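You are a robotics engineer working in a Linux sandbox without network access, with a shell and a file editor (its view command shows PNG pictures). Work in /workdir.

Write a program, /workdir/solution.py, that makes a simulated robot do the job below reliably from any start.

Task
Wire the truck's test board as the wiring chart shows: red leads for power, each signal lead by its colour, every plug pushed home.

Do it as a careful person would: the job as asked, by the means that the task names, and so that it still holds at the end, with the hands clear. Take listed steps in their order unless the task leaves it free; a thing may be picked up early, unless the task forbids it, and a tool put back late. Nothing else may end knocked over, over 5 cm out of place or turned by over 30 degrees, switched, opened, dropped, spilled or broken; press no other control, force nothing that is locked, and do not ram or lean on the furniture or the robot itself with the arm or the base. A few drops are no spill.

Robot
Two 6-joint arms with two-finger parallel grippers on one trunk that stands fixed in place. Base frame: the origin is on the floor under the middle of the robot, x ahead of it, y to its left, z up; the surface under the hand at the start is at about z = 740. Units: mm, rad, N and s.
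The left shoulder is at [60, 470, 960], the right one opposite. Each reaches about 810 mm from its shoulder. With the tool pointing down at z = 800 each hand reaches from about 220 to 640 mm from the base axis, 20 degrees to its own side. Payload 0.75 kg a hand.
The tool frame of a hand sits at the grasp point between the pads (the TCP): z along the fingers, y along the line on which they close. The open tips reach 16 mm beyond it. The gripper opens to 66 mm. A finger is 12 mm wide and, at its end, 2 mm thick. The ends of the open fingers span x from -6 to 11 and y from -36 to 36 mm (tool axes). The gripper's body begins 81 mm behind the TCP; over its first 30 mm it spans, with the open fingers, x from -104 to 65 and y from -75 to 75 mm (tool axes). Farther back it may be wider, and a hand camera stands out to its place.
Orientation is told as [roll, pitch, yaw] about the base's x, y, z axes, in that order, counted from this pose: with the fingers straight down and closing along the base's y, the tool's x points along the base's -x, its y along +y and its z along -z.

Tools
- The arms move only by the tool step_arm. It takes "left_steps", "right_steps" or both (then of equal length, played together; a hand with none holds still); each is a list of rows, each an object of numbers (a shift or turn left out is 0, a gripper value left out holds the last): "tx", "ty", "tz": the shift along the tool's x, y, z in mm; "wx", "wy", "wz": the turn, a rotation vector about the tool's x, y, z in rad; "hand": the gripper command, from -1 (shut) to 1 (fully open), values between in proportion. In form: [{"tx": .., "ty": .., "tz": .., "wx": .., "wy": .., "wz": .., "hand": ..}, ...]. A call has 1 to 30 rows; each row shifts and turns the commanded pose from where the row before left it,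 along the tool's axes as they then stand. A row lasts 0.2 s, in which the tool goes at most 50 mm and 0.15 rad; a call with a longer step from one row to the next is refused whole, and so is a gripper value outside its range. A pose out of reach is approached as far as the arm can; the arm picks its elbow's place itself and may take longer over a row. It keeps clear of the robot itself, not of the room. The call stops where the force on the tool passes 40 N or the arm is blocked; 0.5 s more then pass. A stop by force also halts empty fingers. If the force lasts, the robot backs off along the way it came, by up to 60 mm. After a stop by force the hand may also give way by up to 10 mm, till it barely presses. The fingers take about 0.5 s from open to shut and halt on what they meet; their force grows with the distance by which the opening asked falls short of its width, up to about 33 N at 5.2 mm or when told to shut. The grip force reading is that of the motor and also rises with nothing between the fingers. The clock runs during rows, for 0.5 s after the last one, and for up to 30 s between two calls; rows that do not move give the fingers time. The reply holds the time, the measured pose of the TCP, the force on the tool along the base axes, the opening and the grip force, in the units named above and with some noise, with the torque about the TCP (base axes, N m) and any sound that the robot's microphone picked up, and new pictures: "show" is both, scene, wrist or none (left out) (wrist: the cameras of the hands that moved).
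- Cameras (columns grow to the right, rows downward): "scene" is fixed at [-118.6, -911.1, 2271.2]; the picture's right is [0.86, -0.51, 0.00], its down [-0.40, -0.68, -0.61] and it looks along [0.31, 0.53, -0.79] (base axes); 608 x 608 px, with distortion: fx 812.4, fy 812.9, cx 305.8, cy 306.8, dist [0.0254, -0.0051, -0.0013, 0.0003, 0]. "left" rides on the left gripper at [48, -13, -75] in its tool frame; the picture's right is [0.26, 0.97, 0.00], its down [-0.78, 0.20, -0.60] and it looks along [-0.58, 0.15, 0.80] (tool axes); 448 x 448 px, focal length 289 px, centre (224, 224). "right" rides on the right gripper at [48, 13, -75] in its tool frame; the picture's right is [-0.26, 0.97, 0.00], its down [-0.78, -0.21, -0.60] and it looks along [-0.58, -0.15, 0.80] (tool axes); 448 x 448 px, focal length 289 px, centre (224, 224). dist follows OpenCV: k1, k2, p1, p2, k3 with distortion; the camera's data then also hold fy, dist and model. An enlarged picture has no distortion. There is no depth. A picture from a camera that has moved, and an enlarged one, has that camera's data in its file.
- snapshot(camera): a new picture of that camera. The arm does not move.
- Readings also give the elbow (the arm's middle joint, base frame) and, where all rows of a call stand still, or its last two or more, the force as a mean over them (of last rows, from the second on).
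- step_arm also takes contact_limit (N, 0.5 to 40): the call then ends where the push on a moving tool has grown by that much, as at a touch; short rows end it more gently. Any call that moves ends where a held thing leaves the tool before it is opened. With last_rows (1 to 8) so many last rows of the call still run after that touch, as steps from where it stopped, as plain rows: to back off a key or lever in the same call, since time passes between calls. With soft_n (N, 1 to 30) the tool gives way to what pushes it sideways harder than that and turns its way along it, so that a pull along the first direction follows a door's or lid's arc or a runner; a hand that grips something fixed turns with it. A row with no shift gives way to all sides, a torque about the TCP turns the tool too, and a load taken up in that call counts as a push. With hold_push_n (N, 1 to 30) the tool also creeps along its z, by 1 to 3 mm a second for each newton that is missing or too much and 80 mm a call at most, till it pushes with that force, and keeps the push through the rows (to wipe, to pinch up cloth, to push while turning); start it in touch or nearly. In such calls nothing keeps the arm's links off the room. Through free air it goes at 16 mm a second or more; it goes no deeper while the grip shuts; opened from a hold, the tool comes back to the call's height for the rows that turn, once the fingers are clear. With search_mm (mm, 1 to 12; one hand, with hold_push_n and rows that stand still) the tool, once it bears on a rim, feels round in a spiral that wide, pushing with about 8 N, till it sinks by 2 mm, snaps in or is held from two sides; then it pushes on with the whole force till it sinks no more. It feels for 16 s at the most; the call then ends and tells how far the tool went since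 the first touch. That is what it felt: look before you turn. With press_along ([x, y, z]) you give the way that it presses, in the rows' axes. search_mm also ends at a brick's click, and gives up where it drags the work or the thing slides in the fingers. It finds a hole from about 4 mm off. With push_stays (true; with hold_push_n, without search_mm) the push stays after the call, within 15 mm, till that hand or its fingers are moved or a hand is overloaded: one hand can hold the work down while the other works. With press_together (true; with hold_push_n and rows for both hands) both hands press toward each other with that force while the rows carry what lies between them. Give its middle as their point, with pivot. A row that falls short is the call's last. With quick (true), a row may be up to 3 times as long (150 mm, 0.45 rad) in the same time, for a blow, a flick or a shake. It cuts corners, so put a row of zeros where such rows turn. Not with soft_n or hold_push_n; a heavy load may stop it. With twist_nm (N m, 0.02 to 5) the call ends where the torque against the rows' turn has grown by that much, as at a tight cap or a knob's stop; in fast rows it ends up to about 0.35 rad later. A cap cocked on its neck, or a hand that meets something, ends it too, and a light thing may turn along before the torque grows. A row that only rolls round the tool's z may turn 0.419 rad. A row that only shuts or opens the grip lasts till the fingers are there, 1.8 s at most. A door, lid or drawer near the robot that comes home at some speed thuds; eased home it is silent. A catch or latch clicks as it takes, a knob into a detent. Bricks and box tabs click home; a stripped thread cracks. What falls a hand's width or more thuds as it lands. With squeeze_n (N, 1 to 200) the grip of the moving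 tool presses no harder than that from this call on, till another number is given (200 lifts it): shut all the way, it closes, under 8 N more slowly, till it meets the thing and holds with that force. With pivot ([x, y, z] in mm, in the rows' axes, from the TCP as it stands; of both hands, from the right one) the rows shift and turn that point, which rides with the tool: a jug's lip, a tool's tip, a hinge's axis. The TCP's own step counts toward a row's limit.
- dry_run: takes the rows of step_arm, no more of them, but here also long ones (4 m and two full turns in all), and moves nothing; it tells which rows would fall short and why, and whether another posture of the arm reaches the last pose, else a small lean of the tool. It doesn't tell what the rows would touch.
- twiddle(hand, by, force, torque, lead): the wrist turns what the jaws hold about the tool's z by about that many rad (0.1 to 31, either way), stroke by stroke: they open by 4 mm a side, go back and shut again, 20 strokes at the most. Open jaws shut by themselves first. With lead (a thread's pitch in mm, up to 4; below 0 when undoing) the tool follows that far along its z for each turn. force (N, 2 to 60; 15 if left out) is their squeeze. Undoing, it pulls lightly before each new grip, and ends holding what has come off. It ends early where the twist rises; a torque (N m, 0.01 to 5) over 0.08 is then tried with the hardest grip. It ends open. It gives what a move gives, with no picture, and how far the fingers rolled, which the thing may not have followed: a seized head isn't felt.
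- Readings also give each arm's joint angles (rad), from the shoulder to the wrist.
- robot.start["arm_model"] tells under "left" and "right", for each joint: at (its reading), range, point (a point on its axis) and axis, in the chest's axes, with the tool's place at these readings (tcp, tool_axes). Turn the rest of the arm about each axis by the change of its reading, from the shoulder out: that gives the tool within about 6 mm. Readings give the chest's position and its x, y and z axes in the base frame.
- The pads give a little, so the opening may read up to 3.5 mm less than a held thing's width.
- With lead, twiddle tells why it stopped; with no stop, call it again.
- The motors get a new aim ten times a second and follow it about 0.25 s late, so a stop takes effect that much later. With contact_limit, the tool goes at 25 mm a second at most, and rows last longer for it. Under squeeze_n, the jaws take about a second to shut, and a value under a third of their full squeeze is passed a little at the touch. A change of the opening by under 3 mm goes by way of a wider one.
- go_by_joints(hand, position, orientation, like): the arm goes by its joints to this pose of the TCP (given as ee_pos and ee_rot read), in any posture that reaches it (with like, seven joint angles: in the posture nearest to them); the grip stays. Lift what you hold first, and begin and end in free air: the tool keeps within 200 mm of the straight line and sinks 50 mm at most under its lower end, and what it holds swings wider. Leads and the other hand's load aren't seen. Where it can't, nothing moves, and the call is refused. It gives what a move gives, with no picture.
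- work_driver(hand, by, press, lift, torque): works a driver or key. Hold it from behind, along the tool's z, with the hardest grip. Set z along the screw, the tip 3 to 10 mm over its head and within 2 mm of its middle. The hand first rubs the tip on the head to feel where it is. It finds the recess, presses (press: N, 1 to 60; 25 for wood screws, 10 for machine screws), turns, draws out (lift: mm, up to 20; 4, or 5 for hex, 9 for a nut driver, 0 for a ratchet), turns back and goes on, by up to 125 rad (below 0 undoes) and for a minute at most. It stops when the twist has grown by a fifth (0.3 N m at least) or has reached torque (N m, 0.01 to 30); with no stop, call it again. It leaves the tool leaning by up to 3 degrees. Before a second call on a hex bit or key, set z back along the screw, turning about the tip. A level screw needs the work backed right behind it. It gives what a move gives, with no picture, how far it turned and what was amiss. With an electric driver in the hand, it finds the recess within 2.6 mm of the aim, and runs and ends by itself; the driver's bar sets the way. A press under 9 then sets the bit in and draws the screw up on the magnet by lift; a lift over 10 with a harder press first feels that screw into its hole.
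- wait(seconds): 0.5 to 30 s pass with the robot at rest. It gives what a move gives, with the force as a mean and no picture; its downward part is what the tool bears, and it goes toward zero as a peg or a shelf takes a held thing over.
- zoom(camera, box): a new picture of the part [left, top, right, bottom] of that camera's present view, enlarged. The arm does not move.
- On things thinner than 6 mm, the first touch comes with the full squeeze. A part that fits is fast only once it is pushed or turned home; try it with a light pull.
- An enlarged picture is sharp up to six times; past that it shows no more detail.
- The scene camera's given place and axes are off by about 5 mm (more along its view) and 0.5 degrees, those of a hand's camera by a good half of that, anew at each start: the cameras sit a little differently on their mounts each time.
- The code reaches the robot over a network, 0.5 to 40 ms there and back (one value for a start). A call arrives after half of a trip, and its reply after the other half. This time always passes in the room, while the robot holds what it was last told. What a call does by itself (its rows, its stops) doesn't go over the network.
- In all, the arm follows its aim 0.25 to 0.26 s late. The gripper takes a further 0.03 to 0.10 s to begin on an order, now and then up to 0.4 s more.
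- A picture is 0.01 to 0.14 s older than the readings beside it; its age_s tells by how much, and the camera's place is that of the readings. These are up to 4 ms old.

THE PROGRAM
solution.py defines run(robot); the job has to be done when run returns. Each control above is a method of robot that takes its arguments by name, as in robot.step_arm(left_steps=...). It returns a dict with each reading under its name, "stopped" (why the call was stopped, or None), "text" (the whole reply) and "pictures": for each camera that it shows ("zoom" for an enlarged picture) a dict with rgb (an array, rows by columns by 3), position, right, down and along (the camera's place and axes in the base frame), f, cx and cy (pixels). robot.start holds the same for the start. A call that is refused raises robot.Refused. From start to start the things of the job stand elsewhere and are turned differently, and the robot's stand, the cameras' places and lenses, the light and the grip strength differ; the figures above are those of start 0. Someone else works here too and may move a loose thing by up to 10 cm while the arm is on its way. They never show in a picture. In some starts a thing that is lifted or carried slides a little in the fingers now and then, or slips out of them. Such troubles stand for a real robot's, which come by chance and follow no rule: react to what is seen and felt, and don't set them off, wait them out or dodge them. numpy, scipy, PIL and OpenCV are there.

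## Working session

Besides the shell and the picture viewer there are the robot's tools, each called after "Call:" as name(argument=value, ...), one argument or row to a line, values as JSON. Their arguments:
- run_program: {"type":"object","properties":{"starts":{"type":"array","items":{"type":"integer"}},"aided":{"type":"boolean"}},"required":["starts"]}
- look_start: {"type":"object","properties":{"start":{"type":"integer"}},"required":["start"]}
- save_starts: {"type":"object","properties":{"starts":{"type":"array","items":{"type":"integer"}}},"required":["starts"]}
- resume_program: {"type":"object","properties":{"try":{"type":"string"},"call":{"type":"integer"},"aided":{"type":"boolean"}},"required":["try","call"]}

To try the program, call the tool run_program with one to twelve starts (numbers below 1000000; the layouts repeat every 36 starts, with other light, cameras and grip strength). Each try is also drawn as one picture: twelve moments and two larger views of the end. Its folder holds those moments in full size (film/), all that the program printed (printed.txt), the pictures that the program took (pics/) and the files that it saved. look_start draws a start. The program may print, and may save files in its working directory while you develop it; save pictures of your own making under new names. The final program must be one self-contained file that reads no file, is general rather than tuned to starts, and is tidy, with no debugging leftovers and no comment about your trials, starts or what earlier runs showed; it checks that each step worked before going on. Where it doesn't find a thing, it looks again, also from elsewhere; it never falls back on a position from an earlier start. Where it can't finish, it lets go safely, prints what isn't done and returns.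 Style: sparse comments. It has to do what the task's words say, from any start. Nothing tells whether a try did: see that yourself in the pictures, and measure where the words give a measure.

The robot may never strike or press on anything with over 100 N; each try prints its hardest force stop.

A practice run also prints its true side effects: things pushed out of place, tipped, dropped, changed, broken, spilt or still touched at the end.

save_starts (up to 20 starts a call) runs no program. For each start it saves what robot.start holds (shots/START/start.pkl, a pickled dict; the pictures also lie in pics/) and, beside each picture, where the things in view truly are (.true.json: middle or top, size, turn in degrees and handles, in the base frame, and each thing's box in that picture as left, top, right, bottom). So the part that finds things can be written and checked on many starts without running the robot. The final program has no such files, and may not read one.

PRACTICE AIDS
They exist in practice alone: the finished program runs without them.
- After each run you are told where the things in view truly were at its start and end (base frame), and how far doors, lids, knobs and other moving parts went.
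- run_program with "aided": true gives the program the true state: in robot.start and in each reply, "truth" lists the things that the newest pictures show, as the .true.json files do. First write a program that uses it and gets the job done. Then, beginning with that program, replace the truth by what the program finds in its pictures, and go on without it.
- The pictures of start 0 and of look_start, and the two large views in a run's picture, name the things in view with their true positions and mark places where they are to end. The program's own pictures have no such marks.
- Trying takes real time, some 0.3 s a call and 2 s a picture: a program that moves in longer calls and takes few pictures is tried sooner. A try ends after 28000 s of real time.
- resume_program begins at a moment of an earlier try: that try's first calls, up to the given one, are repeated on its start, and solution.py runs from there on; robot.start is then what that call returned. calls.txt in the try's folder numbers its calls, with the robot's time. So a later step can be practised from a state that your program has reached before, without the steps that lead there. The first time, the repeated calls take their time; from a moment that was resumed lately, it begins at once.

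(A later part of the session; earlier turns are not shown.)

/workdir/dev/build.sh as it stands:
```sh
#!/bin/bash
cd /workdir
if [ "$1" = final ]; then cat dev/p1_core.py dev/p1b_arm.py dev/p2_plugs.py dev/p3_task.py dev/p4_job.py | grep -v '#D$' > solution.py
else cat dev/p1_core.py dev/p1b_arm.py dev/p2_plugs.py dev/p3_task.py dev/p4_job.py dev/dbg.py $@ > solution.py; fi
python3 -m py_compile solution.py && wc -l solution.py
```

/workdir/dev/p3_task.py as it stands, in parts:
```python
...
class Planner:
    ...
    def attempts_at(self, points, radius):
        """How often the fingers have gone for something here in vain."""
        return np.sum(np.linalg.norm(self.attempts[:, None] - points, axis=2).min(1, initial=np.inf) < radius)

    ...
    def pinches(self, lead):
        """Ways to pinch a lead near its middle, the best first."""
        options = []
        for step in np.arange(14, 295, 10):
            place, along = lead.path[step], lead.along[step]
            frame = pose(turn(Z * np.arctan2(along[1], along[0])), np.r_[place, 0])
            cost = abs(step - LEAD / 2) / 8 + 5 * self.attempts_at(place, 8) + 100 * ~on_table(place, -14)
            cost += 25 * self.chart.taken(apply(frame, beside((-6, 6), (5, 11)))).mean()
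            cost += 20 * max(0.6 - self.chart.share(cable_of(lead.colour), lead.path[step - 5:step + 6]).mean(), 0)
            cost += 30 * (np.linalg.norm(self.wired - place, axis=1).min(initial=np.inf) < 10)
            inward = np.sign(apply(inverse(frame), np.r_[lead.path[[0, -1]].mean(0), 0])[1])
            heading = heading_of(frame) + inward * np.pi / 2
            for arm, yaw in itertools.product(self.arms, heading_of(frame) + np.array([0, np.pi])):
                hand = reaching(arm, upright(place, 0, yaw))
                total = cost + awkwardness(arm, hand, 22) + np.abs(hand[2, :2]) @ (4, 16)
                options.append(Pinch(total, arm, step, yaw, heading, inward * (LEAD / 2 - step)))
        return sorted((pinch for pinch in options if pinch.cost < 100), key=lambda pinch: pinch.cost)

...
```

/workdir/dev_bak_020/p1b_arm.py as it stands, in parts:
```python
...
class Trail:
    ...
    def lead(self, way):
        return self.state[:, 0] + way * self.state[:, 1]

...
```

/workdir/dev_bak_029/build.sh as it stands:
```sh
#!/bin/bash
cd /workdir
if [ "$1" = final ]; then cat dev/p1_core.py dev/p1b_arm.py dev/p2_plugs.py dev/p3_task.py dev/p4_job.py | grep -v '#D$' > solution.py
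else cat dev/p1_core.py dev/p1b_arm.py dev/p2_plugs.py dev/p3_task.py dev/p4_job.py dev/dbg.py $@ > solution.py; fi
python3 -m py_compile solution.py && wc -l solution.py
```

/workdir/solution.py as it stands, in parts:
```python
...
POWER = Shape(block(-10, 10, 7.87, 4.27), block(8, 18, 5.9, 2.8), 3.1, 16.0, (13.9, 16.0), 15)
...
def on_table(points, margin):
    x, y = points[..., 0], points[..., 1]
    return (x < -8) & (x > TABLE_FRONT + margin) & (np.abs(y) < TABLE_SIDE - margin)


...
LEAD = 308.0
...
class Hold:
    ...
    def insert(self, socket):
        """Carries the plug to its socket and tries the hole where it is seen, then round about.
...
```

```bash
cd /workdir; python3 - <<'E'
import sys; sys.path.insert(0,'dev')
p='dev/p3_task.py'; s=open(p).read()
old="""            cost = abs(step - LEAD / 2) / 8 + 5 * self.attempts_at(place, 8) + 100 * ~on_table(place, -14)
"""
new="""            cost = abs(step - LEAD / 2) / 8 + max(abs(step - LEAD / 2) - 28, 0) / 2 * (lead.shape is POWER)
            cost += 5 * self.attempts_at(place, 8) + 100 * ~on_table(place, -14)
"""
assert s.count(old)==1
s=s.replace(old,new)
old='''        """Ways to pinch a lead near its middle, the best first."""
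'''
new='''        """Ways to pinch a lead, the best first. A thick one kinks if it hangs far from its middle."""
'''
assert s.count(old)==1
s=s.replace(old,new)
open(p,'w').write(s)
E
dev/build.sh final; python3 dev/lint.py; awk 'length>120' solution.py; sed -n 1,420p solution.py
```

```text
1987 solution.py
unused def run
unused const _
undefined []
"""Wires the test board: finds each lead with the hand cameras, plugs in both ends and checks them.

All places are in the board's frame (mm): the origin is the middle of the row of sockets,
x goes into the board, y to the left and z up.
"""
import collections
import functools
import itertools

import cv2
import numpy as np
from scipy.ndimage import gaussian_filter1d, minimum_filter1d
from scipy.spatial import ConvexHull
from scipy.spatial.transform import Rotation

PITCH = 42.0
TABLE, TABLE_FRONT, TABLE_SIDE = -32.0, -330.0, 519.0
TOP = 22.0
HOUSINGS = [(0, 0, (190, 85, 30)), (1, 1, (88, 92, 102)), (2, 2, (175, 175, 168)), (3, 6, (28, 88, 55)),
            (7, 7, (115, 117, 125)), (8, 10, (35, 70, 150)), (11, 11, (100, 42, 130)), (12, 16, (42, 43, 46)),
            (17, 17, (52, 58, 75)), (18, 18, (112, 142, 152)), (19, 19, (150, 38, 40))]
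POWER_SOCKETS = 10

SIZE = 448
FOCAL = 288.6
GAMMA = 2.2
DOWN = np.diag([-1.0, 1.0, -1.0])
TIPS = np.array([3.3, 0.0, 16.0])
OPENING = 66.0
CARRY = 35.0
JOINTS = [0, 1, 3, 4, 5, 6]
STIFFNESS = np.array([75.0, 185.0, 150.0, 25.0, 100.0, 10.0])
X, Y, Z = np.eye(3)


# ---------------------------------------------------------------- geometry

def turn(vector):
    return cv2.Rodrigues(np.asarray(vector, float))[0]


def turn_of(R):
    return Rotation.from_matrix(R).as_rotvec()


def pose(R, p):
    M = np.eye(4)
    M[:3, :3], M[:3, 3] = R, p
    return M


def inverse(M):
    return pose(M[:3, :3].T, -M[:3, :3].T @ M[:3, 3])


def apply(M, points):
    return np.asarray(points, float) @ M[:3, :3].T + M[:3, 3]


def nudge(M, step):
    """Shifts a pose by step[:3] and turns it about its own origin by step[3:]."""
    return pose(turn(step[3:]) @ M[:3, :3], M[:3, 3] + step[:3])


def gap(A, B):
    """The step that takes pose B to pose A."""
    return np.r_[A[:3, 3] - B[:3, 3], turn_of(A[:3, :3] @ B[:3, :3].T)]


def shifted(M, by):
    return pose(M[:3, :3], M[:3, 3] + by)


def axes(*columns):
    u, _, v = np.linalg.svd(np.array(columns, float).T)
    return u @ v


def unit(v):
    return v / np.maximum(np.linalg.norm(v, axis=-1, keepdims=True), 1e-9)


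def wrap(angle):
    return (angle + np.pi) % (2 * np.pi) - np.pi


def heading_of(M):
    return np.arctan2(M[1, 0], M[0, 0])


def hand_at(point, yaw, lean):
    """The fingertips are at the point and point down, leaning by `lean` toward the heading `yaw`."""
    R = turn(Z * yaw) @ turn(-Y * lean) @ DOWN
    return pose(R, point - R @ TIPS)


def backed(hand, by):
    return shifted(hand, -by * hand[:3, 2])


def raised(hand, level=CARRY):
    return shifted(hand, max(level - apply(hand, TIPS)[2], 0) * Z)


def socket_y(k):
    return (9.5 - k) * PITCH


def sample(image, uv):
    count = uv.size // 2
    grid = np.zeros((count // 1024 + 1, 1024, 2), np.float32)
    grid.reshape(-1, 2)[:count] = uv.reshape(-1, 2)
    values = cv2.remap(image, grid, None, cv2.INTER_LINEAR, borderValue=(np.nan,) * 3)
    return values.reshape((-1,) + image.shape[2:])[:count].reshape(uv.shape[:-1] + image.shape[2:])


class View:
    """A picture of a hand camera; `cam` is the camera's pose in the board's frame."""

    def __init__(self, picture, arm):
        self.develop(picture['rgb'], arm.blur)
        self.f = picture['f']
        self.centre = np.array([picture['cx'], picture['cy']]) - 0.5
        self.arm, self.width = arm, arm.width
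        self.mount, self.cast, self.even = arm.mount, arm.cast, None
        self.cam = arm.tool() @ arm.mount
        self.free = self.finger_mask() == 0

    def develop(self, rgb, blur):
        """Undoes the blur of the lens, which acts on the light itself and not on the picture's values."""
        light = (np.float32(rgb) / 255) ** GAMMA
        light = np.maximum(light - np.float32(blur / 2) * cv2.Laplacian(light, -1), 0.3 * light)
        self.rgb, self.light = 255 * light ** (1 / GAMMA), light.mean(2)

    def project(self, points, cam=None):
        cam = self.cam if cam is None else cam
        local = (points - cam[:3, 3]) @ cam[:3, :3]
        return local[..., :2] / np.maximum(local[..., 2:], 1.0) * self.f + self.centre

    def glimpse(self, image, points, steps, cam):
        """The image's values at the points, for each of several steps of the camera."""
        R = (Rotation.from_rotvec(steps[:, 3:]).as_matrix() @ cam[:3, :3]).astype(np.float32)
        local = (np.float32(points - cam[:3, 3]) - np.float32(steps[:, None, :3])) @ R
        return sample(image, local[..., :2] / np.maximum(local[..., 2:], 1) * self.f + self.centre)

    def frames(self, points, margin=0, cam=None):
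        """Tells which points lie within the picture, widened by a margin."""
        return (np.abs(self.project(points, cam) - SIZE / 2) < SIZE / 2 + margin).all(-1)

    def motion(self, points, cam=None):
        """Pixels moved per mm that the points move, as 2 x 3 matrices."""
        cam = self.cam if cam is None else cam
        local = (points - cam[:3, 3]) @ cam[:3, :3]
        depth = np.maximum(local[:, 2, None, None], 1.0)
        return self.f / depth * (cam[:3, :2].T - local[:, :2, None] / depth * cam[:3, 2])

    def finger_mask(self, margin=0.5):
        mask = np.zeros((SIZE, SIZE), np.uint8)
        for side in (1, -1):
            for solid in FINGER:
                points = finger_points(solid, side, self.width)
                hull = cv2.convexHull(np.round(self.project(points, self.mount) * 8).astype(np.int32))
                cv2.fillConvexPoly(mask, hull, 1, shift=3)
        reach = 2 * int(margin * self.f / 90 + 1) + 1
        return cv2.dilate(mask, cv2.getStructuringElement(cv2.MORPH_ELLIPSE, (reach, reach)))

    def cover(self, points):
        """Leaves out of account what the hull of these points hides."""
        mask = np.zeros((SIZE, SIZE), np.uint8)
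        cv2.fillConvexPoly(mask, cv2.convexHull(self.project(points).astype(np.int32)), 1)
        self.free = self.free & (mask == 0)

    def masked(self, image):
        image = image.astype(np.float32)
        image[~self.free] = np.nan
        return image

    def balanced(self):
        """The picture with the table's grey at about one."""
        if self.even is None:
            rgb = self.rgb / self.cast
            grey = rgb.mean(2)[::4, ::4]
            self.even = rgb / np.float32(max(np.percentile(grey, 90), 60))
        return self.even

    def mixed(self, weights):
        return self.masked(self.balanced() @ np.float32(weights))


def strongest(response, offsets):
    """Place and height of each row's peak; the height is zero where there is none."""
    valid = np.isfinite(response).all(1)
    response = np.nan_to_num(response)
    peak = response.argmax(1)
    valid &= (peak > 0) & (peak < response.shape[1] - 1)
    peak = np.clip(peak, 1, response.shape[1] - 2)
    a, b, c = (response[np.arange(len(peak)), peak + k] for k in (-1, 0, 1))
    place = offsets[peak] + 0.5 * (offsets[1] - offsets[0]) * (a - c) / np.minimum(a - 2 * b + c, -1e-6)
    return place, np.where(valid, b, 0.0)


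def robust_fit(J, r, noise, prior_mean, prior_info):
    """Solves J x = r with a Gaussian prior, disregarding outliers."""
    x = np.zeros(J.shape[1])
    for scale in (4.0, 3.0, 2.0, 1.5, 1.5):
        weight = 1 / (1 + ((J @ x - r) / (scale * noise)) ** 2) / noise ** 2
        info = J.T @ (J * weight[:, None])
        x = np.linalg.solve(info + prior_info, J.T @ (weight * r) + prior_info @ prior_mean)
    return x, info, np.abs(J @ x - r) / noise


# ---------------------------------------------------------------- the fingers

# Blade and root of a finger: x from the tip's middle, depth from the gripping face, z.
FINGER = [np.array([[5, 0, 16], [-5, 0, 16], [5, 2, 16], [-5, 2, 16], [16.8, 5.4, -40], [16.5, 26.6, -40],
                    [-30, 7, -56], [-30, 33, -56]], float),
          np.array([[x, y, z] for y in (9, 40) for x, z in
                    ((17, -39), (23, -43), (28, -52), (28, -60), (-30, -56))], float)]


def finger_points(points, side, width):
    points = np.asarray(points, float)
    return np.stack([points[..., 0] + TIPS[0], side * (points[..., 1] + width / 2), points[..., 2]], -1)


def study_fingers(view):
    """Finds the camera's true place on the gripper and its blur from the outlines of the open fingers."""
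    outline = [((4.9, 2, 16), (11, 15.2, -14)), ((4.9, 0, 16), (-4.9, 0, 16)), ((-4.9, 0, 16), (-15.3, 2.9, -14))]
    points, along, inside = [], [], []
    for side in (1, -1):
        for ends in outline:
            a, b = finger_points(ends, side, view.width)
            for s in np.linspace(0.1, 0.9, 10):
                points.append(a + s * (b - a))
                along.append(unit(b - a))
                inside.append(finger_points((0, 4, -5), side, view.width))
    points, along, inside = np.array(points), np.array(along), np.array(inside)
    bright = np.minimum(view.rgb.max(2), 130)
    mount = nominal = view.arm.nominal_mount
    zoom = view.f / FOCAL
    for reach in (28, 16, 8, 4, 3):
        uv, motion = view.project(points, mount), view.motion(points, mount)
        normal = unit(np.einsum('nij,nj->ni', motion, along))[:, ::-1] * [1, -1]
        normal *= np.sign(((uv - view.project(inside, mount)) * normal).sum(1))[:, None]
        offsets = np.arange(-reach * zoom, reach * zoom, 0.25)
        profile = sample(bright, uv[:, None] + normal[:, None] * offsets[:, None])
        place, height = strongest(gaussian_filter1d(profile, 4, order=1, mode='nearest'), offsets)
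        seen = height > 2
        J = -np.einsum('ni,nij->nj', normal, motion)[seen]
        step = robust_fit(J, place[seen], reach * zoom / 10, nominal[:3, 3] - mount[:3, 3], np.eye(3) / 9)[0]
        mount = shifted(mount, step)
    profile = sample(view.rgb.mean(2), uv[:, None] + normal[:, None] * offsets[:, None])
    fine, coarse = (gaussian_filter1d(profile, width, order=1, mode='nearest').max(1) for width in (2, 6))
    ratio = np.nanmedian(fine / np.maximum(coarse, 0.1)) ** 2
    return mount, np.clip(2 / (ratio - 1) - 0.5, 0, 0.8)


# ---------------------------------------------------------------- the board

def board_edges():
    """Short pieces of the edges of labels and holes: middle, half length as a vector, bright side."""
    pieces = []

    def outline(middle, u, v, sign):
        for across, along in ((u, v), (-u, v), (v, u), (-v, u)):
            count = max(2, round(np.linalg.norm(along) / (3.5 if sign < 0 else 2)))
            for s in (np.arange(count) + 0.5) / count * 2 - 1:
                pieces.append((middle + across + s * along, 0.8 * along / count, sign * unit(across)))

    for first, last, colour in HOUSINGS:
        if min(colour) < 150:
            middle = (socket_y(first) + socket_y(last)) / 2
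            outline(np.array([15.27, middle, 22.25]), 7.15 * X, (16.58 + (last - first) * PITCH / 2) * Y, -1)
        for k in range(first, last + 1):
            hole = socket_y(k) * Y
            if min(colour) < 150:
                outline(hole + 15.15 * Z, 4.06 * Z, 16.58 * Y, -1)
            if k < POWER_SOCKETS:
                outline(hole, 3.21 * Z, 6.56 * Y, 1)
            else:
                for angle in np.arange(6) * np.pi / 3:
                    out = np.cos(angle) * Z + np.sin(angle) * Y
                    pieces.append((hole + 2.12 * out, 0.4 * np.cross(X, out), out))
    return [np.array(column) for column in zip(*pieces)]


def board_colours():
    points, colours = [], []
    for first, last, colour in HOUSINGS:
        for y in np.arange(socket_y(last) - 14, socket_y(first) + 15, 7.0):
            for z in (-11, -5, 5, 15):
                points.append((0, y, z))
                colours.append((150, 150, 150) if z > 11 else colour)
            for x in (2, 12, 19, 27):
                points.append((x, y, TOP))
                colours.append((185, 185, 185) if 8 < x < 22 else colour)
            points += [(1, y, -25), (-12, y, TABLE)]
            colours += [(115, 92, 58), (140, 140, 136)]
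    return np.array(points, float), np.array(colours, np.float32)


EDGE_AT, EDGE_HALF, EDGE_BRIGHT = board_edges()
EDGE_UPRIGHT, EDGE_OF_HOLE = np.abs(EDGE_BRIGHT[:, 1]) > 0.6, EDGE_AT[:, 2] < 8
PAINT_AT, PAINT = board_colours()


def best_of(score, cov, first, brood):
    """Random search for the best step within a Gaussian spread; returns the step and its score."""
    root, rng = np.linalg.cholesky(cov), np.random.default_rng(0)
    tries = rng.normal(size=(first, len(cov))) * rng.uniform(0.7, 1.8, (first, 1))
    tries[0] = 0
    values = np.zeros(0)
    for k in range(9):
        fresh = tries[len(values):]
        scores = np.concatenate([score(part @ root.T) for part in np.array_split(fresh, len(fresh) // 500 + 1)])
        values = np.r_[values, scores - 0.003 * (fresh ** 2).sum(1)]
        order = np.argsort(-values)[:12]
        spread = 0.35 * 0.7 ** k * rng.uniform(0.2, 1.5, (12 * brood, 1))
        children = np.repeat(tries[order], brood, 0) + spread * rng.normal(size=(12 * brood, len(cov)))
        tries, values = np.vstack([tries[order], children]), values[order]
    return root @ tries[0], values[0]


def match_colours(view, cov, doubt):
    """Rough camera pose from the row of coloured housings."""
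    scale = view.f / np.linalg.norm(view.cam[[0, 2], 3])
    image = view.masked(cv2.GaussianBlur(view.rgb, (0, 0), 2.5 * scale))
    near = view.frames(PAINT_AT, 2 * doubt * scale)
    points, paint = PAINT_AT[near], PAINT[near]

    def score(steps):
        seen = view.glimpse(image, points, steps, view.cam)
        valid = np.isfinite(seen[..., 0]).astype(np.float32)
        seen = np.nan_to_num(seen)
        count = valid.sum(1)[:, None] + 1e-3
        mean_seen, mean_paint = np.ones(len(points), np.float32) @ seen / count, valid @ paint / count
        flat = seen.reshape(len(steps), -1)
        both = flat @ paint.ravel() - (count * mean_seen * mean_paint).sum(1)
        own = np.einsum('ij,ij->i', flat, flat) - (count * mean_seen ** 2).sum(1)
        model = valid @ (paint ** 2).sum(1) - (count * mean_paint ** 2).sum(1)
        return both / np.sqrt(np.abs(own * model) + 1) * (count / (count + 25))[:, 0]

    step, likeness = best_of(score, cov, *((20000, 50) if doubt > 50 else (int(60 * doubt), 5)))
    return nudge(view.cam, step) if likeness > 0.4 else view.cam


def edges_in(view, cam, margin):
    """The pieces of edge that can be made out, a step of 1 mm across each as seen, and its length in pixels."""
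    rays = EDGE_AT - cam[:3, 3]
    across = unit(np.cross(rays, EDGE_HALF))
    slant = (across * EDGE_BRIGHT).sum(1)
    scale = view.f / np.maximum(rays @ cam[:3, 2], 1.0)
    chosen = view.frames(EDGE_AT, margin, cam) & (np.abs(slant) * scale > np.where(EDGE_OF_HOLE, 1.5, 0.5))
    return np.flatnonzero(chosen), (across * np.sign(slant)[:, None])[chosen], scale[chosen]


def search_edges(view, start, cov, doubt):
    """Rough camera pose from the edges: those found count for a pose, those in sight but missing against it."""
    pieces, across, scale = edges_in(view, start, min(doubt * view.f / start[2, 3], 150))
    if len(pieces) < 6:
        return start, 0.0
    grey = view.masked(cv2.GaussianBlur(view.rgb.mean(2), (0, 0), max(0.2 * np.median(scale), 0.5)))
    step = across * np.maximum(0.45, 0.9 / scale)[:, None]
    points = np.vstack([EDGE_AT[pieces] + step, EDGE_AT[pieces] - step])
    weight = (1 + EDGE_UPRIGHT[pieces] + 0.5 * EDGE_OF_HOLE[pieces]).astype(np.float32)
    weight /= 10 + np.sum(weight * np.isfinite(sample(grey, view.project(EDGE_AT[pieces], start))))

    def score(steps):
        bright, dark = np.split(view.glimpse(grey, points, steps, start), 2, axis=1)
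        return np.nan_to_num(np.clip(5 * (bright - dark) / (bright + 20), 0, 1) - 0.3) @ weight

    step, value = best_of(score, cov, int(np.clip(150 * doubt ** 2, 1500, 30000)), 30)
    return nudge(start, step), value


def edge_misses(view, cam, reach):
    """For the pieces in sight: how far off each is found (NaN if it is not), and how that changes with the camera."""
    pieces, across, scale = edges_in(view, cam, -3)
    at, offsets = EDGE_AT[pieces], np.arange(-reach - 0.5, reach + 0.51, 0.1)
    spots = (at[:, None, None] + EDGE_HALF[pieces, None, None] * np.linspace(-1, 1, 5)[:, None, None]
             + across[:, None, None] * offsets[:, None])
    profile = sample(view.masked(view.light), view.project(spots, cam)).mean(1)
    gain = 2550 / GAMMA * (profile.mean(1, keepdims=True) + 1e-4) ** (1 / GAMMA - 1)
    response = gain * gaussian_filter1d(profile, 2.0, axis=1, order=1, mode='nearest')[:, 5:-5]
    place, height = strongest(response, offsets[5:-5])
    J, clear = -np.hstack([across, np.cross(at - cam[:3, 3], across)]), np.isfinite(response).all(1)
    return pieces[clear], np.where(height > 15, place, np.nan)[clear], J[clear], scale[clear]


def fit_edges(view, cam, cov):
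    """Camera pose and its information matrix from the board's edges, or None if too few of them fit."""
    for reach in (1.2, 0.8, 0.6, 0.6):
        pieces, place, J, scale = edge_misses(view, cam, reach)
        good = np.isfinite(place)
        noise = np.hypot(0.1, 0.25 / scale[good]) * reach / 0.6
        step, info, misfit = robust_fit(J[good], place[good], noise, gap(view.cam, cam), np.linalg.inv(cov))
        cam = nudge(cam, step)
    good[good] = misfit < 1.5
    judged = good | ~EDGE_OF_HOLE[pieces] | (len(pieces) < 20)
    upright = judged & EDGE_UPRIGHT[pieces]
    if good.sum() < 0.55 * judged.sum() + 2 or good[upright].sum() < 0.6 * upright.sum() - 1:
        return None
    return cam, info


def match_board(view, cov):
    middle = np.median(EDGE_AT[view.frames(EDGE_AT)], axis=0) - view.cam[:3, 3]
    across = np.cross(np.eye(3), unit(middle))
    moves = np.hstack([across, np.cross(middle, across)])
    doubt = np.sqrt(np.trace(moves @ cov @ moves.T))
    if doubt < 4.5 or np.linalg.norm(middle) < 200:
        return fit_edges(view, search_edges(view, view.cam, cov, doubt)[0], cov)
    narrowed = np.linalg.inv(np.linalg.inv(cov) + moves.T @ moves / 2.5 ** 2)
    return fit_edges(view, search_edges(view, match_colours(view, cov, doubt), narrowed, 4.0)[0], cov)


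def shows_hole(view, cam, socket):
    pieces, place, _, _ = edge_misses(view, cam, 0.6)
    own = EDGE_OF_HOLE[pieces] & (np.abs(EDGE_AT[pieces, 1] - socket_y(socket)) < 10)
    found = own & (np.abs(place) < 0.35)
```

```bash
cd /workdir; sed -n 420,800p solution.py
```

```text
    found = own & (np.abs(place) < 0.35)
    return found.sum() >= max(0.65 * own.sum(), 4) and (found & EDGE_UPRIGHT[pieces]).any()


class Calibration:
    """Kalman filter for the board's place (x, y, z, yaw) and the joints' reading errors of both arms."""

    def __init__(self):
        self.state = np.r_[500.0, 0.0, 740.0 - TABLE, 0.0, np.zeros(12)]
        joints = [0.012, 0.015, 0.02, 0.05, 0.05, 0.05]
        self.cov = np.diag(np.r_[60.0, 50.0, 3.0, 0.08, joints, joints] ** 2)

    def board(self):
        return pose(turn(Z * self.state[3]), self.state[:3])

    def drift(self, part, travel):
        """Play and sag change with every move."""
        play = np.array([0.001, 0.001, 0.0015, 0.005, 0.004, 0.005])
        change = play ** 2 * (np.minimum(np.abs(travel) / 0.02, 1) ** 2 * 0.3 + 5 * np.abs(travel))
        self.cov[part, part] += np.diag(change + 1e-8)

    def sensitivity(self, view):
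        arm, into = view.arm, inverse(self.board())[:3, :3]
        M, J = arm.forward(arm.q + self.state[arm.part])
        J[:3] += np.cross(J[3:].T, M[:3, :3] @ arm.mount[:3, 3]).T
        H = np.zeros((6, len(self.state)))
        H[:3, arm.part], H[3:, arm.part] = into @ J[:3], into @ J[3:]
        H[:3, :3] = -into
        H[:, 3] = -np.r_[np.cross(Z, view.cam[:3, 3]), Z]
        return H

    def sight(self, view, socket=None):
        """Places the view by the board in it and learns from that; tells whether the board (and socket) was found."""
        if view.frames(EDGE_AT).sum() < 12:
            return False
        H = self.sensitivity(view)
        floor = np.diag(np.r_[[0.1] * 3, [0.0007] * 3] ** 2)
        for doubt in (0.0, 0.025, 0.06):
            spread = self.cov.copy()
            spread[view.arm.part, view.arm.part] += np.diag(doubt * np.array([0.2, 0.2, 0.3, 1, 1, 1])) ** 2
            cov = H @ spread @ H.T + floor
            match = match_board(view, cov)
            if match and (socket is None or shows_hole(view, match[0], socket)):
                break
        else:
            return False
        cam, info = match
        self.cov = spread
        weight = np.linalg.inv(cov)
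        before = self.state.copy()
        for _ in range(3):
            miss = gap(cam, view.cam) + H @ (self.state - before)
            self.state = before + self.cov @ H.T @ weight @ miss
            view.cam = view.arm.tool() @ view.arm.mount
        known = weight - weight @ np.linalg.inv(weight + info / 3) @ weight
        self.cov = self.cov - self.cov @ H.T @ known @ H @ self.cov
        view.cam = cam
        return True


# ---------------------------------------------------------------- the arms

class Trail:
    """Learns each joint's friction, and how far the robot's own aim has strayed from the one reckoned here."""

    def __init__(self):
        self.friction = np.array([2, 11, 6, 5, 4, 4]) * 1e-3
        self.noise = np.array([1.2, 1.8, 3, 4, 3, 4]) * 1e-3
        self.cov = np.array([np.diag([3 * n, n]) ** 2 for n in self.noise])

    def wander(self, amount):
        self.cov[:, 0, 0] += self.noise ** 2 * amount

    def learn(self, lag, way, exact):
        """Returns the stray of the aim."""
        stray = np.zeros(6)
        for j in np.flatnonzero(way):
            h = np.array([1, way[j]])
            variance = h @ self.cov[j] @ h + (self.noise[j] + (0 if exact else self.friction[j])) ** 2
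            gain = self.cov[j] @ h / variance
            miss = np.clip(lag[j] - way[j] * self.friction[j], -4 * variance ** 0.5, 4 * variance ** 0.5)
            stray[j], self.friction[j] = gain[0] * miss, max(self.friction[j] + exact * gain[1] * miss, 0)
            self.cov[j] -= np.outer(gain, h @ self.cov[j])
        return stray


class Arm:
    def __init__(self, robot, name, calibration):
        self.robot, self.name, self.calibration = robot, name, calibration
        self.side = s = 1 if name == 'left' else -1
        self.part = slice(4, 10) if name == 'left' else slice(10, 16)
        model = robot.start['arm_model'][name]
        points, self.q = np.array(model['point']), np.array(model['at'])[JOINTS]
        self.shoulder = points[1] + np.round(robot.start['chest position'])
        links = np.diff([points[1], points[3], points[5], model['tcp']], axis=0)
        self.upper, self.fore, self.hand = np.linalg.norm(links, axis=1)
        self.crank = np.arccos(links[0, 2] / self.upper) - self.q[1]
        self.nominal_mount = pose(axes((0.2561 * s, 0.9666, 0), (-0.7756, 0.2055 * s, -0.5968),
                                       (-0.5769, 0.1529 * s, 0.8024)), (48.3, -12.8 * s, -74.6))
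        self.mount, self.blur, self.cast, self.bias = self.nominal_mount, 0.0, np.ones(3, np.float32), np.zeros(3)
        self.take(robot.start)
        self.aim, self.lag, self.way, self.trail, self.heard = self.q, np.zeros(6), np.zeros(6), Trail(), ''

    def forward(self, q):
        """The tool's pose in the base frame and its Jacobian."""
        up = -self.side * Z
        base = turn(up * q[0])
        elbow = self.shoulder + self.upper * base @ turn(Y * (q[1] + self.crank)) @ Z
        forearm = base @ turn(Y * (q[1] + q[2])) @ turn(up * q[3])
        wrist = elbow + self.fore * forearm[:, 2]
        R = forearm @ turn(Y * q[4]) @ turn(up * q[5])
        tcp = wrist + self.hand * R[:, 2]
        hinges = np.array([up, base[:, 1], base[:, 1], forearm @ up, forearm[:, 1], R @ up])
        levers = tcp - np.array([self.shoulder, self.shoulder, elbow, wrist, wrist, wrist])
        return pose(R, tcp), np.vstack([np.cross(hinges, levers).T, hinges.T])

    def joints_for(self, target):
        """The joint readings at which the tool truly stands at `target`, or as near as the arm stretches."""
        M = self.calibration.board() @ target
        x, y, z = M[:3, 3] - self.hand * M[:3, 2] - self.shoulder
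        a, b = self.upper, self.fore
        bend = np.arccos(np.clip((x * x + y * y + z * z - a * a - b * b) / (2 * a * b), -1, 1))
        tilt = np.arctan2(np.hypot(x, y), z) - np.arctan2(b * np.sin(bend), a + b * np.cos(bend))
        heading = np.arctan2(y, x)
        W = (turn(Z * heading) @ turn(Y * (tilt + bend))).T @ M[:3, :3]
        q = np.array([heading, tilt - self.crank, bend + self.crank, np.arctan2(W[1, 2], W[0, 2]),
                      np.arccos(np.clip(W[2, 2], -1, 1)), np.arctan2(W[2, 1], -W[2, 0])])
        q[[0, 3, 5]] *= -self.side
        return q - self.calibration.state[self.part]

    def nearness(self, q):
        """By how much the gripper is too near the robot's body (mm); below zero where it is clear."""
        M = self.forward(q)[0]
        x, y, z = apply(M, TIPS)
        fingers = 200 + min(50 * abs(M[0, 1]), 36) + 62 * M[0, 2]
        body = 236 + 14 * (abs(y) > 290) + 30 * max(M[0, 0], 0) + 120 * M[0, 2]
        return max(fingers, body) - x - np.interp(z, (790, 860, 1100), (0, 25, 200))

    def strain(self, target):
        """Zero where the arm is at ease; it grows toward full stretch, a straight wrist, joints' ends and the body."""
        q = self.joints_for(target)
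        level = np.array([q[1], -q[2], abs(q[3]), -q[4], q[4], abs(q[5]), -99])
        easy, limit = np.array([[1.0, -0.75, 1.4, -0.55, 1.9, 2.4, -14], [1.17, -0.42, 2.6, -0.12, 2.12, 2.95, -2]])
        if target[0, 3] + self.calibration.state[0] < 350:
            level[6] = self.nearness(q)
        excess = np.maximum((level - easy) / (limit - easy), 0)
        return 6 * np.sum(excess ** 2) if excess.max() < 1 else np.inf

    def turns_freely(self, start, end):
        """Tells whether the wrist gets from one pose to the other without going the long way round."""
        return abs(self.joints_for(end)[5] - self.joints_for(start)[5]) < 3.3

    def tool(self):
        """The true pose of the tool in the board's frame."""
        return inverse(self.calibration.board()) @ self.forward(self.q + self.calibration.state[self.part])[0]

    def set_reading(self, M, q):
        here, J = self.forward(q)
        weight = np.r_[[0.012] * 3, [2.5] * 3]
        A = J * weight[:, None]
        q = q + np.linalg.solve(A.T @ A + np.eye(6) * 0.5, A.T @ (gap(M, here) * weight))
        self.calibration.drift(self.part, q - self.q)
        self.q = q

    def take(self, reply):
        def get(key):
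            return np.array(reply[f'{self.name}_{key}'], float)

        self.set_reading(pose(Rotation.from_euler('xyz', get('ee_rot')).as_matrix() @ DOWN, get('ee_pos')),
                         get('joint angles')[JOINTS])
        self.width, self.force = float(get('grip_width')), get('contact_force')

    def leg(self, start, end, speed, ease):
        """Joint angles, one set a row, that carry the tool along a straight line while the wrist turns evenly."""
        a, b = self.forward(start)[0], self.forward(end)[0]
        count = int(max(np.linalg.norm(gap(a, b)[:3]) / 20, np.abs(end - start).max() / 0.1)) + 1
        qs, poses, bend = [start], [a], np.zeros(6)
        for s in np.arange(1, count) / count:
            q = start + s * (end - start)
            for _ in range(2):
                M, J = self.forward(q + bend)
                A, miss = J[:3, :3], a[:3, 3] + s * (b - a)[:3, 3] - M[:3, 3]
                bend[:3] += np.linalg.solve(A.T @ A + 400 * np.eye(3), A.T @ miss)
            qs.append(q + bend)
            poses.append(M)
        qs, poses = np.array(qs + [end]), poses + [b]
        steps = np.array([gap(there, here) for here, there in zip(poses, poses[1:])])
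        time = np.cumsum(np.max([np.linalg.norm(steps[:, :3], axis=1) / speed, np.linalg.norm(steps[:, 3:], axis=1)
                                 / 0.125, np.abs(np.diff(qs, axis=0)).max(1) / 0.25], 0) + 1e-6)
        rows = np.cumsum([0.6] + [1] * max(int(np.ceil(time[-1] - 0.6 - sum(ease))), 0) + ease)
        return np.array([np.interp(rows / rows[-1] * time[-1], np.r_[0, time], column) for column in qs.T]).T

    def play(self, aims, opening=None, rest=0, **options):
        """Commands one set of joint angles a row; tells whether all rows ran."""
        rows, here = [], self.forward(self.aim)[0]
        for aim in aims:
            there = self.forward(aim)[0]
            step = gap(there, here)
            parts = int(max(np.linalg.norm(step[:3]) / 49.5, np.linalg.norm(step[3:]) / 0.148)) + 1
            for k in range(parts):
                R = turn(step[3:] * k / parts) @ here[:3, :3]
                values = np.r_[R.T @ step[:3], R.T @ step[3:]] / parts
                rows.append(dict(zip(('tx', 'ty', 'tz', 'wx', 'wy', 'wz'), values.tolist())))
            self.aim, here = aim, there
        rows += [{'tx': 0.0} for _ in range(rest)]
        if opening is not None:
            rows = rows or [{}]
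            rows[len(rows) // 2]['hand'] = 2 * min(opening, OPENING) / OPENING - 1
        for first in range(0, len(rows), 30):
            reply = self.robot.step_arm(**{f'{self.name}_steps': rows[first:first + 30]}, **options)
            self.take(reply)
            self.heard += str(reply.get('heard', ''))
            if reply['stopped'] or any('out of reach' in key for key in reply):
                self.aim = self.q
                self.trail.wander(60)
                return False
        return True

    def go(self, *targets, speed=44.0, exact=False, again=False, **options):
        """Moves through poses or joint angles, leading each joint by what it will trail.

        An exact move eases out; made again, it allows for most of the lag that it had before.
        """
        qs, before = [self.q], self.q
        ease = [step / speed for step in (22, 11, 5, 3.5, 3, 2) if step < speed] if exact else [0.5, 0.2]
        for k, target in enumerate(targets):
            end = target if target.ndim == 1 else self.joints_for(target)
            qs.extend(self.leg(qs[-1], end, speed, ease if k == len(targets) - 1 else []))
        extra = (self.lag - self.way * self.trail.friction) * 0.6 * again
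        anchor, self.way, aims = qs[0].copy(), np.zeros(6), []
        for q in qs[1:]:
            moves = np.abs(q - anchor) > 6e-4
            self.way[moves], anchor[moves] = np.sign(q - anchor)[moves], q[moves]
            aims.append(q + self.way * self.trail.friction + extra)
        done = self.play(aims, **options)
        self.trail.wander(min(0.1 + 6 * np.abs(self.q - before).max(), 4))
        if done:
            self.aim = self.aim - self.trail.learn(self.aim - self.q, self.way, exact)
        self.lag = self.aim - self.q
        return done

    def press(self, target, point, force):
        """Goes on from an exact move and aims past the target, so that the soft joints give this force at a point."""
        q = self.joints_for(target)
        M, J = self.forward(q)
        force = self.calibration.board()[:3, :3] @ force
        torques = J.T @ np.r_[force, np.cross(M[:3, :3] @ point, force)] / 1000
        aim = q + self.lag + torques / STIFFNESS
        return self.play([(self.aim + aim) / 2, aim])

    def correct(self, shift):
        """Adds a small shift to the aim."""
        done = self.play([self.aim + self.joints_for(shifted(self.tool(), shift)) - self.joints_for(self.tool())])
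        self.lag = self.aim - self.q
        return done

    def relax(self):
        """Takes the push off the joints."""
        return self.play([self.q])

    def grip(self, opening):
        """A stop by force halts the fingers, so they are then told once more."""
        return self.play([], opening) or self.play([], opening)

    def rise(self, *targets, **options):
        """Lifts the empty hand clear and takes it on; tells whether it got there."""
        for _ in range(3):
            if self.go(raised(self.tool(), 70), *targets, **options):
                return True
            self.go(shifted(self.tool(), np.array([-15, 0, 15])), speed=10)
        return False

    def touch_down(self):
        """Lowers the fingers till they bear on the table."""
        for _ in range(9):
            height = apply(self.tool(), TIPS)[2] - TABLE
            touches = self.force[2] > (9 if height > 0.9 else 4)
            if touches or height < -9 or not self.correct(-np.clip(height + 1.2, 1.8, 3) * Z):
                break

    def let_go(self, opening):
        self.relax()
        self.grip(opening)
        self.go(backed(self.tool(), 40), speed=20)

    def look(self, box=None):
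        if box is None:
            picture = self.robot.snapshot(camera=self.name)['pictures'][self.name]
        else:
            picture = self.robot.zoom(camera=self.name, box=box)['pictures']['zoom']
        cam = pose(axes(picture['right'], picture['down'], picture['along']), picture['position'])
        self.set_reading(cam @ inverse(self.nominal_mount), self.q)
        return View(picture, self)

    def look_at(self, point, size):
        """An enlarged picture, `size` pixels of the whole view wide, around a point."""
        local = apply(inverse(self.tool() @ self.mount), point)
        size = int(np.clip(size, SIZE // 6 + 1, SIZE))
        corner = np.clip(local[:2] / max(local[2], 1.0) * FOCAL + SIZE / 2 - size / 2, 0, SIZE - size)
        left, top = (int(v) for v in corner)
        return self.look([left, top, left + size, top + size])


# ---------------------------------------------------------------- plugs

def ring(x, radius, count=12):
    angles = np.arange(count) * 2 * np.pi / count
    return np.c_[np.full(count, x), radius * np.cos(angles), radius * np.sin(angles)]


def block(back, front, y, z, bevel=0.4):
    corners = [(back, y - bevel, z - bevel), (back + bevel, y, z - bevel), (back + bevel, y - bevel, z),
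               (front, y - bevel, z - bevel), (front - bevel, y, z - bevel), (front - bevel, y - bevel, z)]
    return np.array([(a, b * s, c * t) for a, b, c in corners for s in (1, -1) for t in (1, -1)])


class Shape:
    """A plug in its own frame: the origin is the middle of the body and x points into the socket.

    `entry` is the push (N) by which its tip is surely in a hole that it has met.
    """

    def __init__(self, body, nose, sleeve_radius, width, grips, entry):
        self.shoulder, self.tip = body[:, 0].max(), nose[:, 0].max()
        self.tail, self.rest = -self.shoulder - 9, body[:, 2].max()
        sleeve = np.vstack([ring(-self.shoulder, sleeve_radius), ring(self.tail, sleeve_radius)])
        self.solids, self.width, self.grips, self.entry = [body, nose, sleeve], width, grips, entry

    def fills(self, opening):
        """Tells whether the shut fingers read as they do with the plug squarely between them."""
        return self.grips[0] < opening < self.grips[1]


POWER = Shape(block(-10, 10, 7.87, 4.27), block(8, 18, 5.9, 2.8), 3.1, 16.0, (13.9, 16.0), 15)
SIGNAL = Shape(np.vstack([ring(-11, 5.1, 6), ring(-10.1, 6, 6), ring(10.1, 6, 6), ring(11, 5.1, 6)]),
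               np.vstack([ring(11, 1.8), ring(23.3, 1.8), ring(24.5, 1.25), ring(25, 0.4)]), 2.7, 10.4, (8.4, 11.3), 9)

# For each colour: where it lies in the plane of hues, and the mix of channels in which it stands out.
HUES = {'yellow': (0.24, 0.71), 'red': (0.70, 0.37), 'orange': (0.48, 0.53), 'green': (-0.57, 0.06),
        'blue': (-0.25, -0.62), 'purple': (0.33, -0.41)}
DARK = (-0.33, -0.34, -0.33)
MIXES = {'yellow': (0, 1, -1), 'orange': (0.6, 0.2, -0.8), 'green': (-1.5, 2, -0.5), 'blue': (-0.7, -0.3, 1),
         'purple': (0.8, -1.8, 1), 'black': DARK}


def shape_of(colour):
    return POWER if colour == 'yellow' else SIGNAL


def plug_outline(view, shape, M, spacing):
    """Points on a plug's outline (in its own frame), their outward normals in the picture and their parts."""
    flats = [view.project(apply(M, solid)) for solid in shape.solids]
    hulls = [cv2.convexHull(uv.astype(np.float32), returnPoints=False)[:, 0] for uv in flats]
    sides = [unit(uv[np.roll(hull, -1)] - uv[hull])[:, ::-1] * [1, -1] for uv, hull in zip(flats, hulls)]
    from_behind = apply(inverse(M), view.cam[:3, 3])[0] < -shape.shoulder
    points, normals, parts = [], [], []
    for k, (solid, uv, hull) in enumerate(zip(shape.solids, flats, hulls)):
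        ends = np.roll(hull, -1)
        reach = np.r_[0, np.cumsum(np.linalg.norm(uv[ends] - uv[hull], axis=1))]
        along = np.arange(spacing / 2, reach[-1], spacing)
        edge = np.searchsorted(reach, along) - 1
        share = ((along - reach[edge]) / np.diff(reach)[edge])[:, None]
        at = solid[hull[edge]] * (1 - share) + solid[ends[edge]] * share
        here = view.project(apply(M, at))
        keep = (at[:, 0] > shape.tail + 0.1) & (apply(M, at)[:, 0] < -0.5)
        for other in range(3):
            if other != k and not (k == 2 and from_behind):
                outside = np.einsum('nij,ij->ni', here[:, None] - flats[other][hulls[other]], sides[other])
                keep &= outside.max(1) > 0.3 * spacing
        if k == 2:
            keep &= at[:, 0] < -shape.shoulder - 0.1
        if k != 1 or shape is POWER:
            points.append(at[keep])
            normals.append(sides[k][edge[keep]])
            parts.append(np.full(keep.sum(), k))
    return np.vstack(points), np.vstack(normals), np.concatenate(parts)


def fit_plug(view, colour, start, spread, reaches=(3.0, 2.0, 1.2, 0.7, 0.5)):
    """Fits a plug to its outline. `spread` is the doubt about `start`, along and about its own axes.
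```

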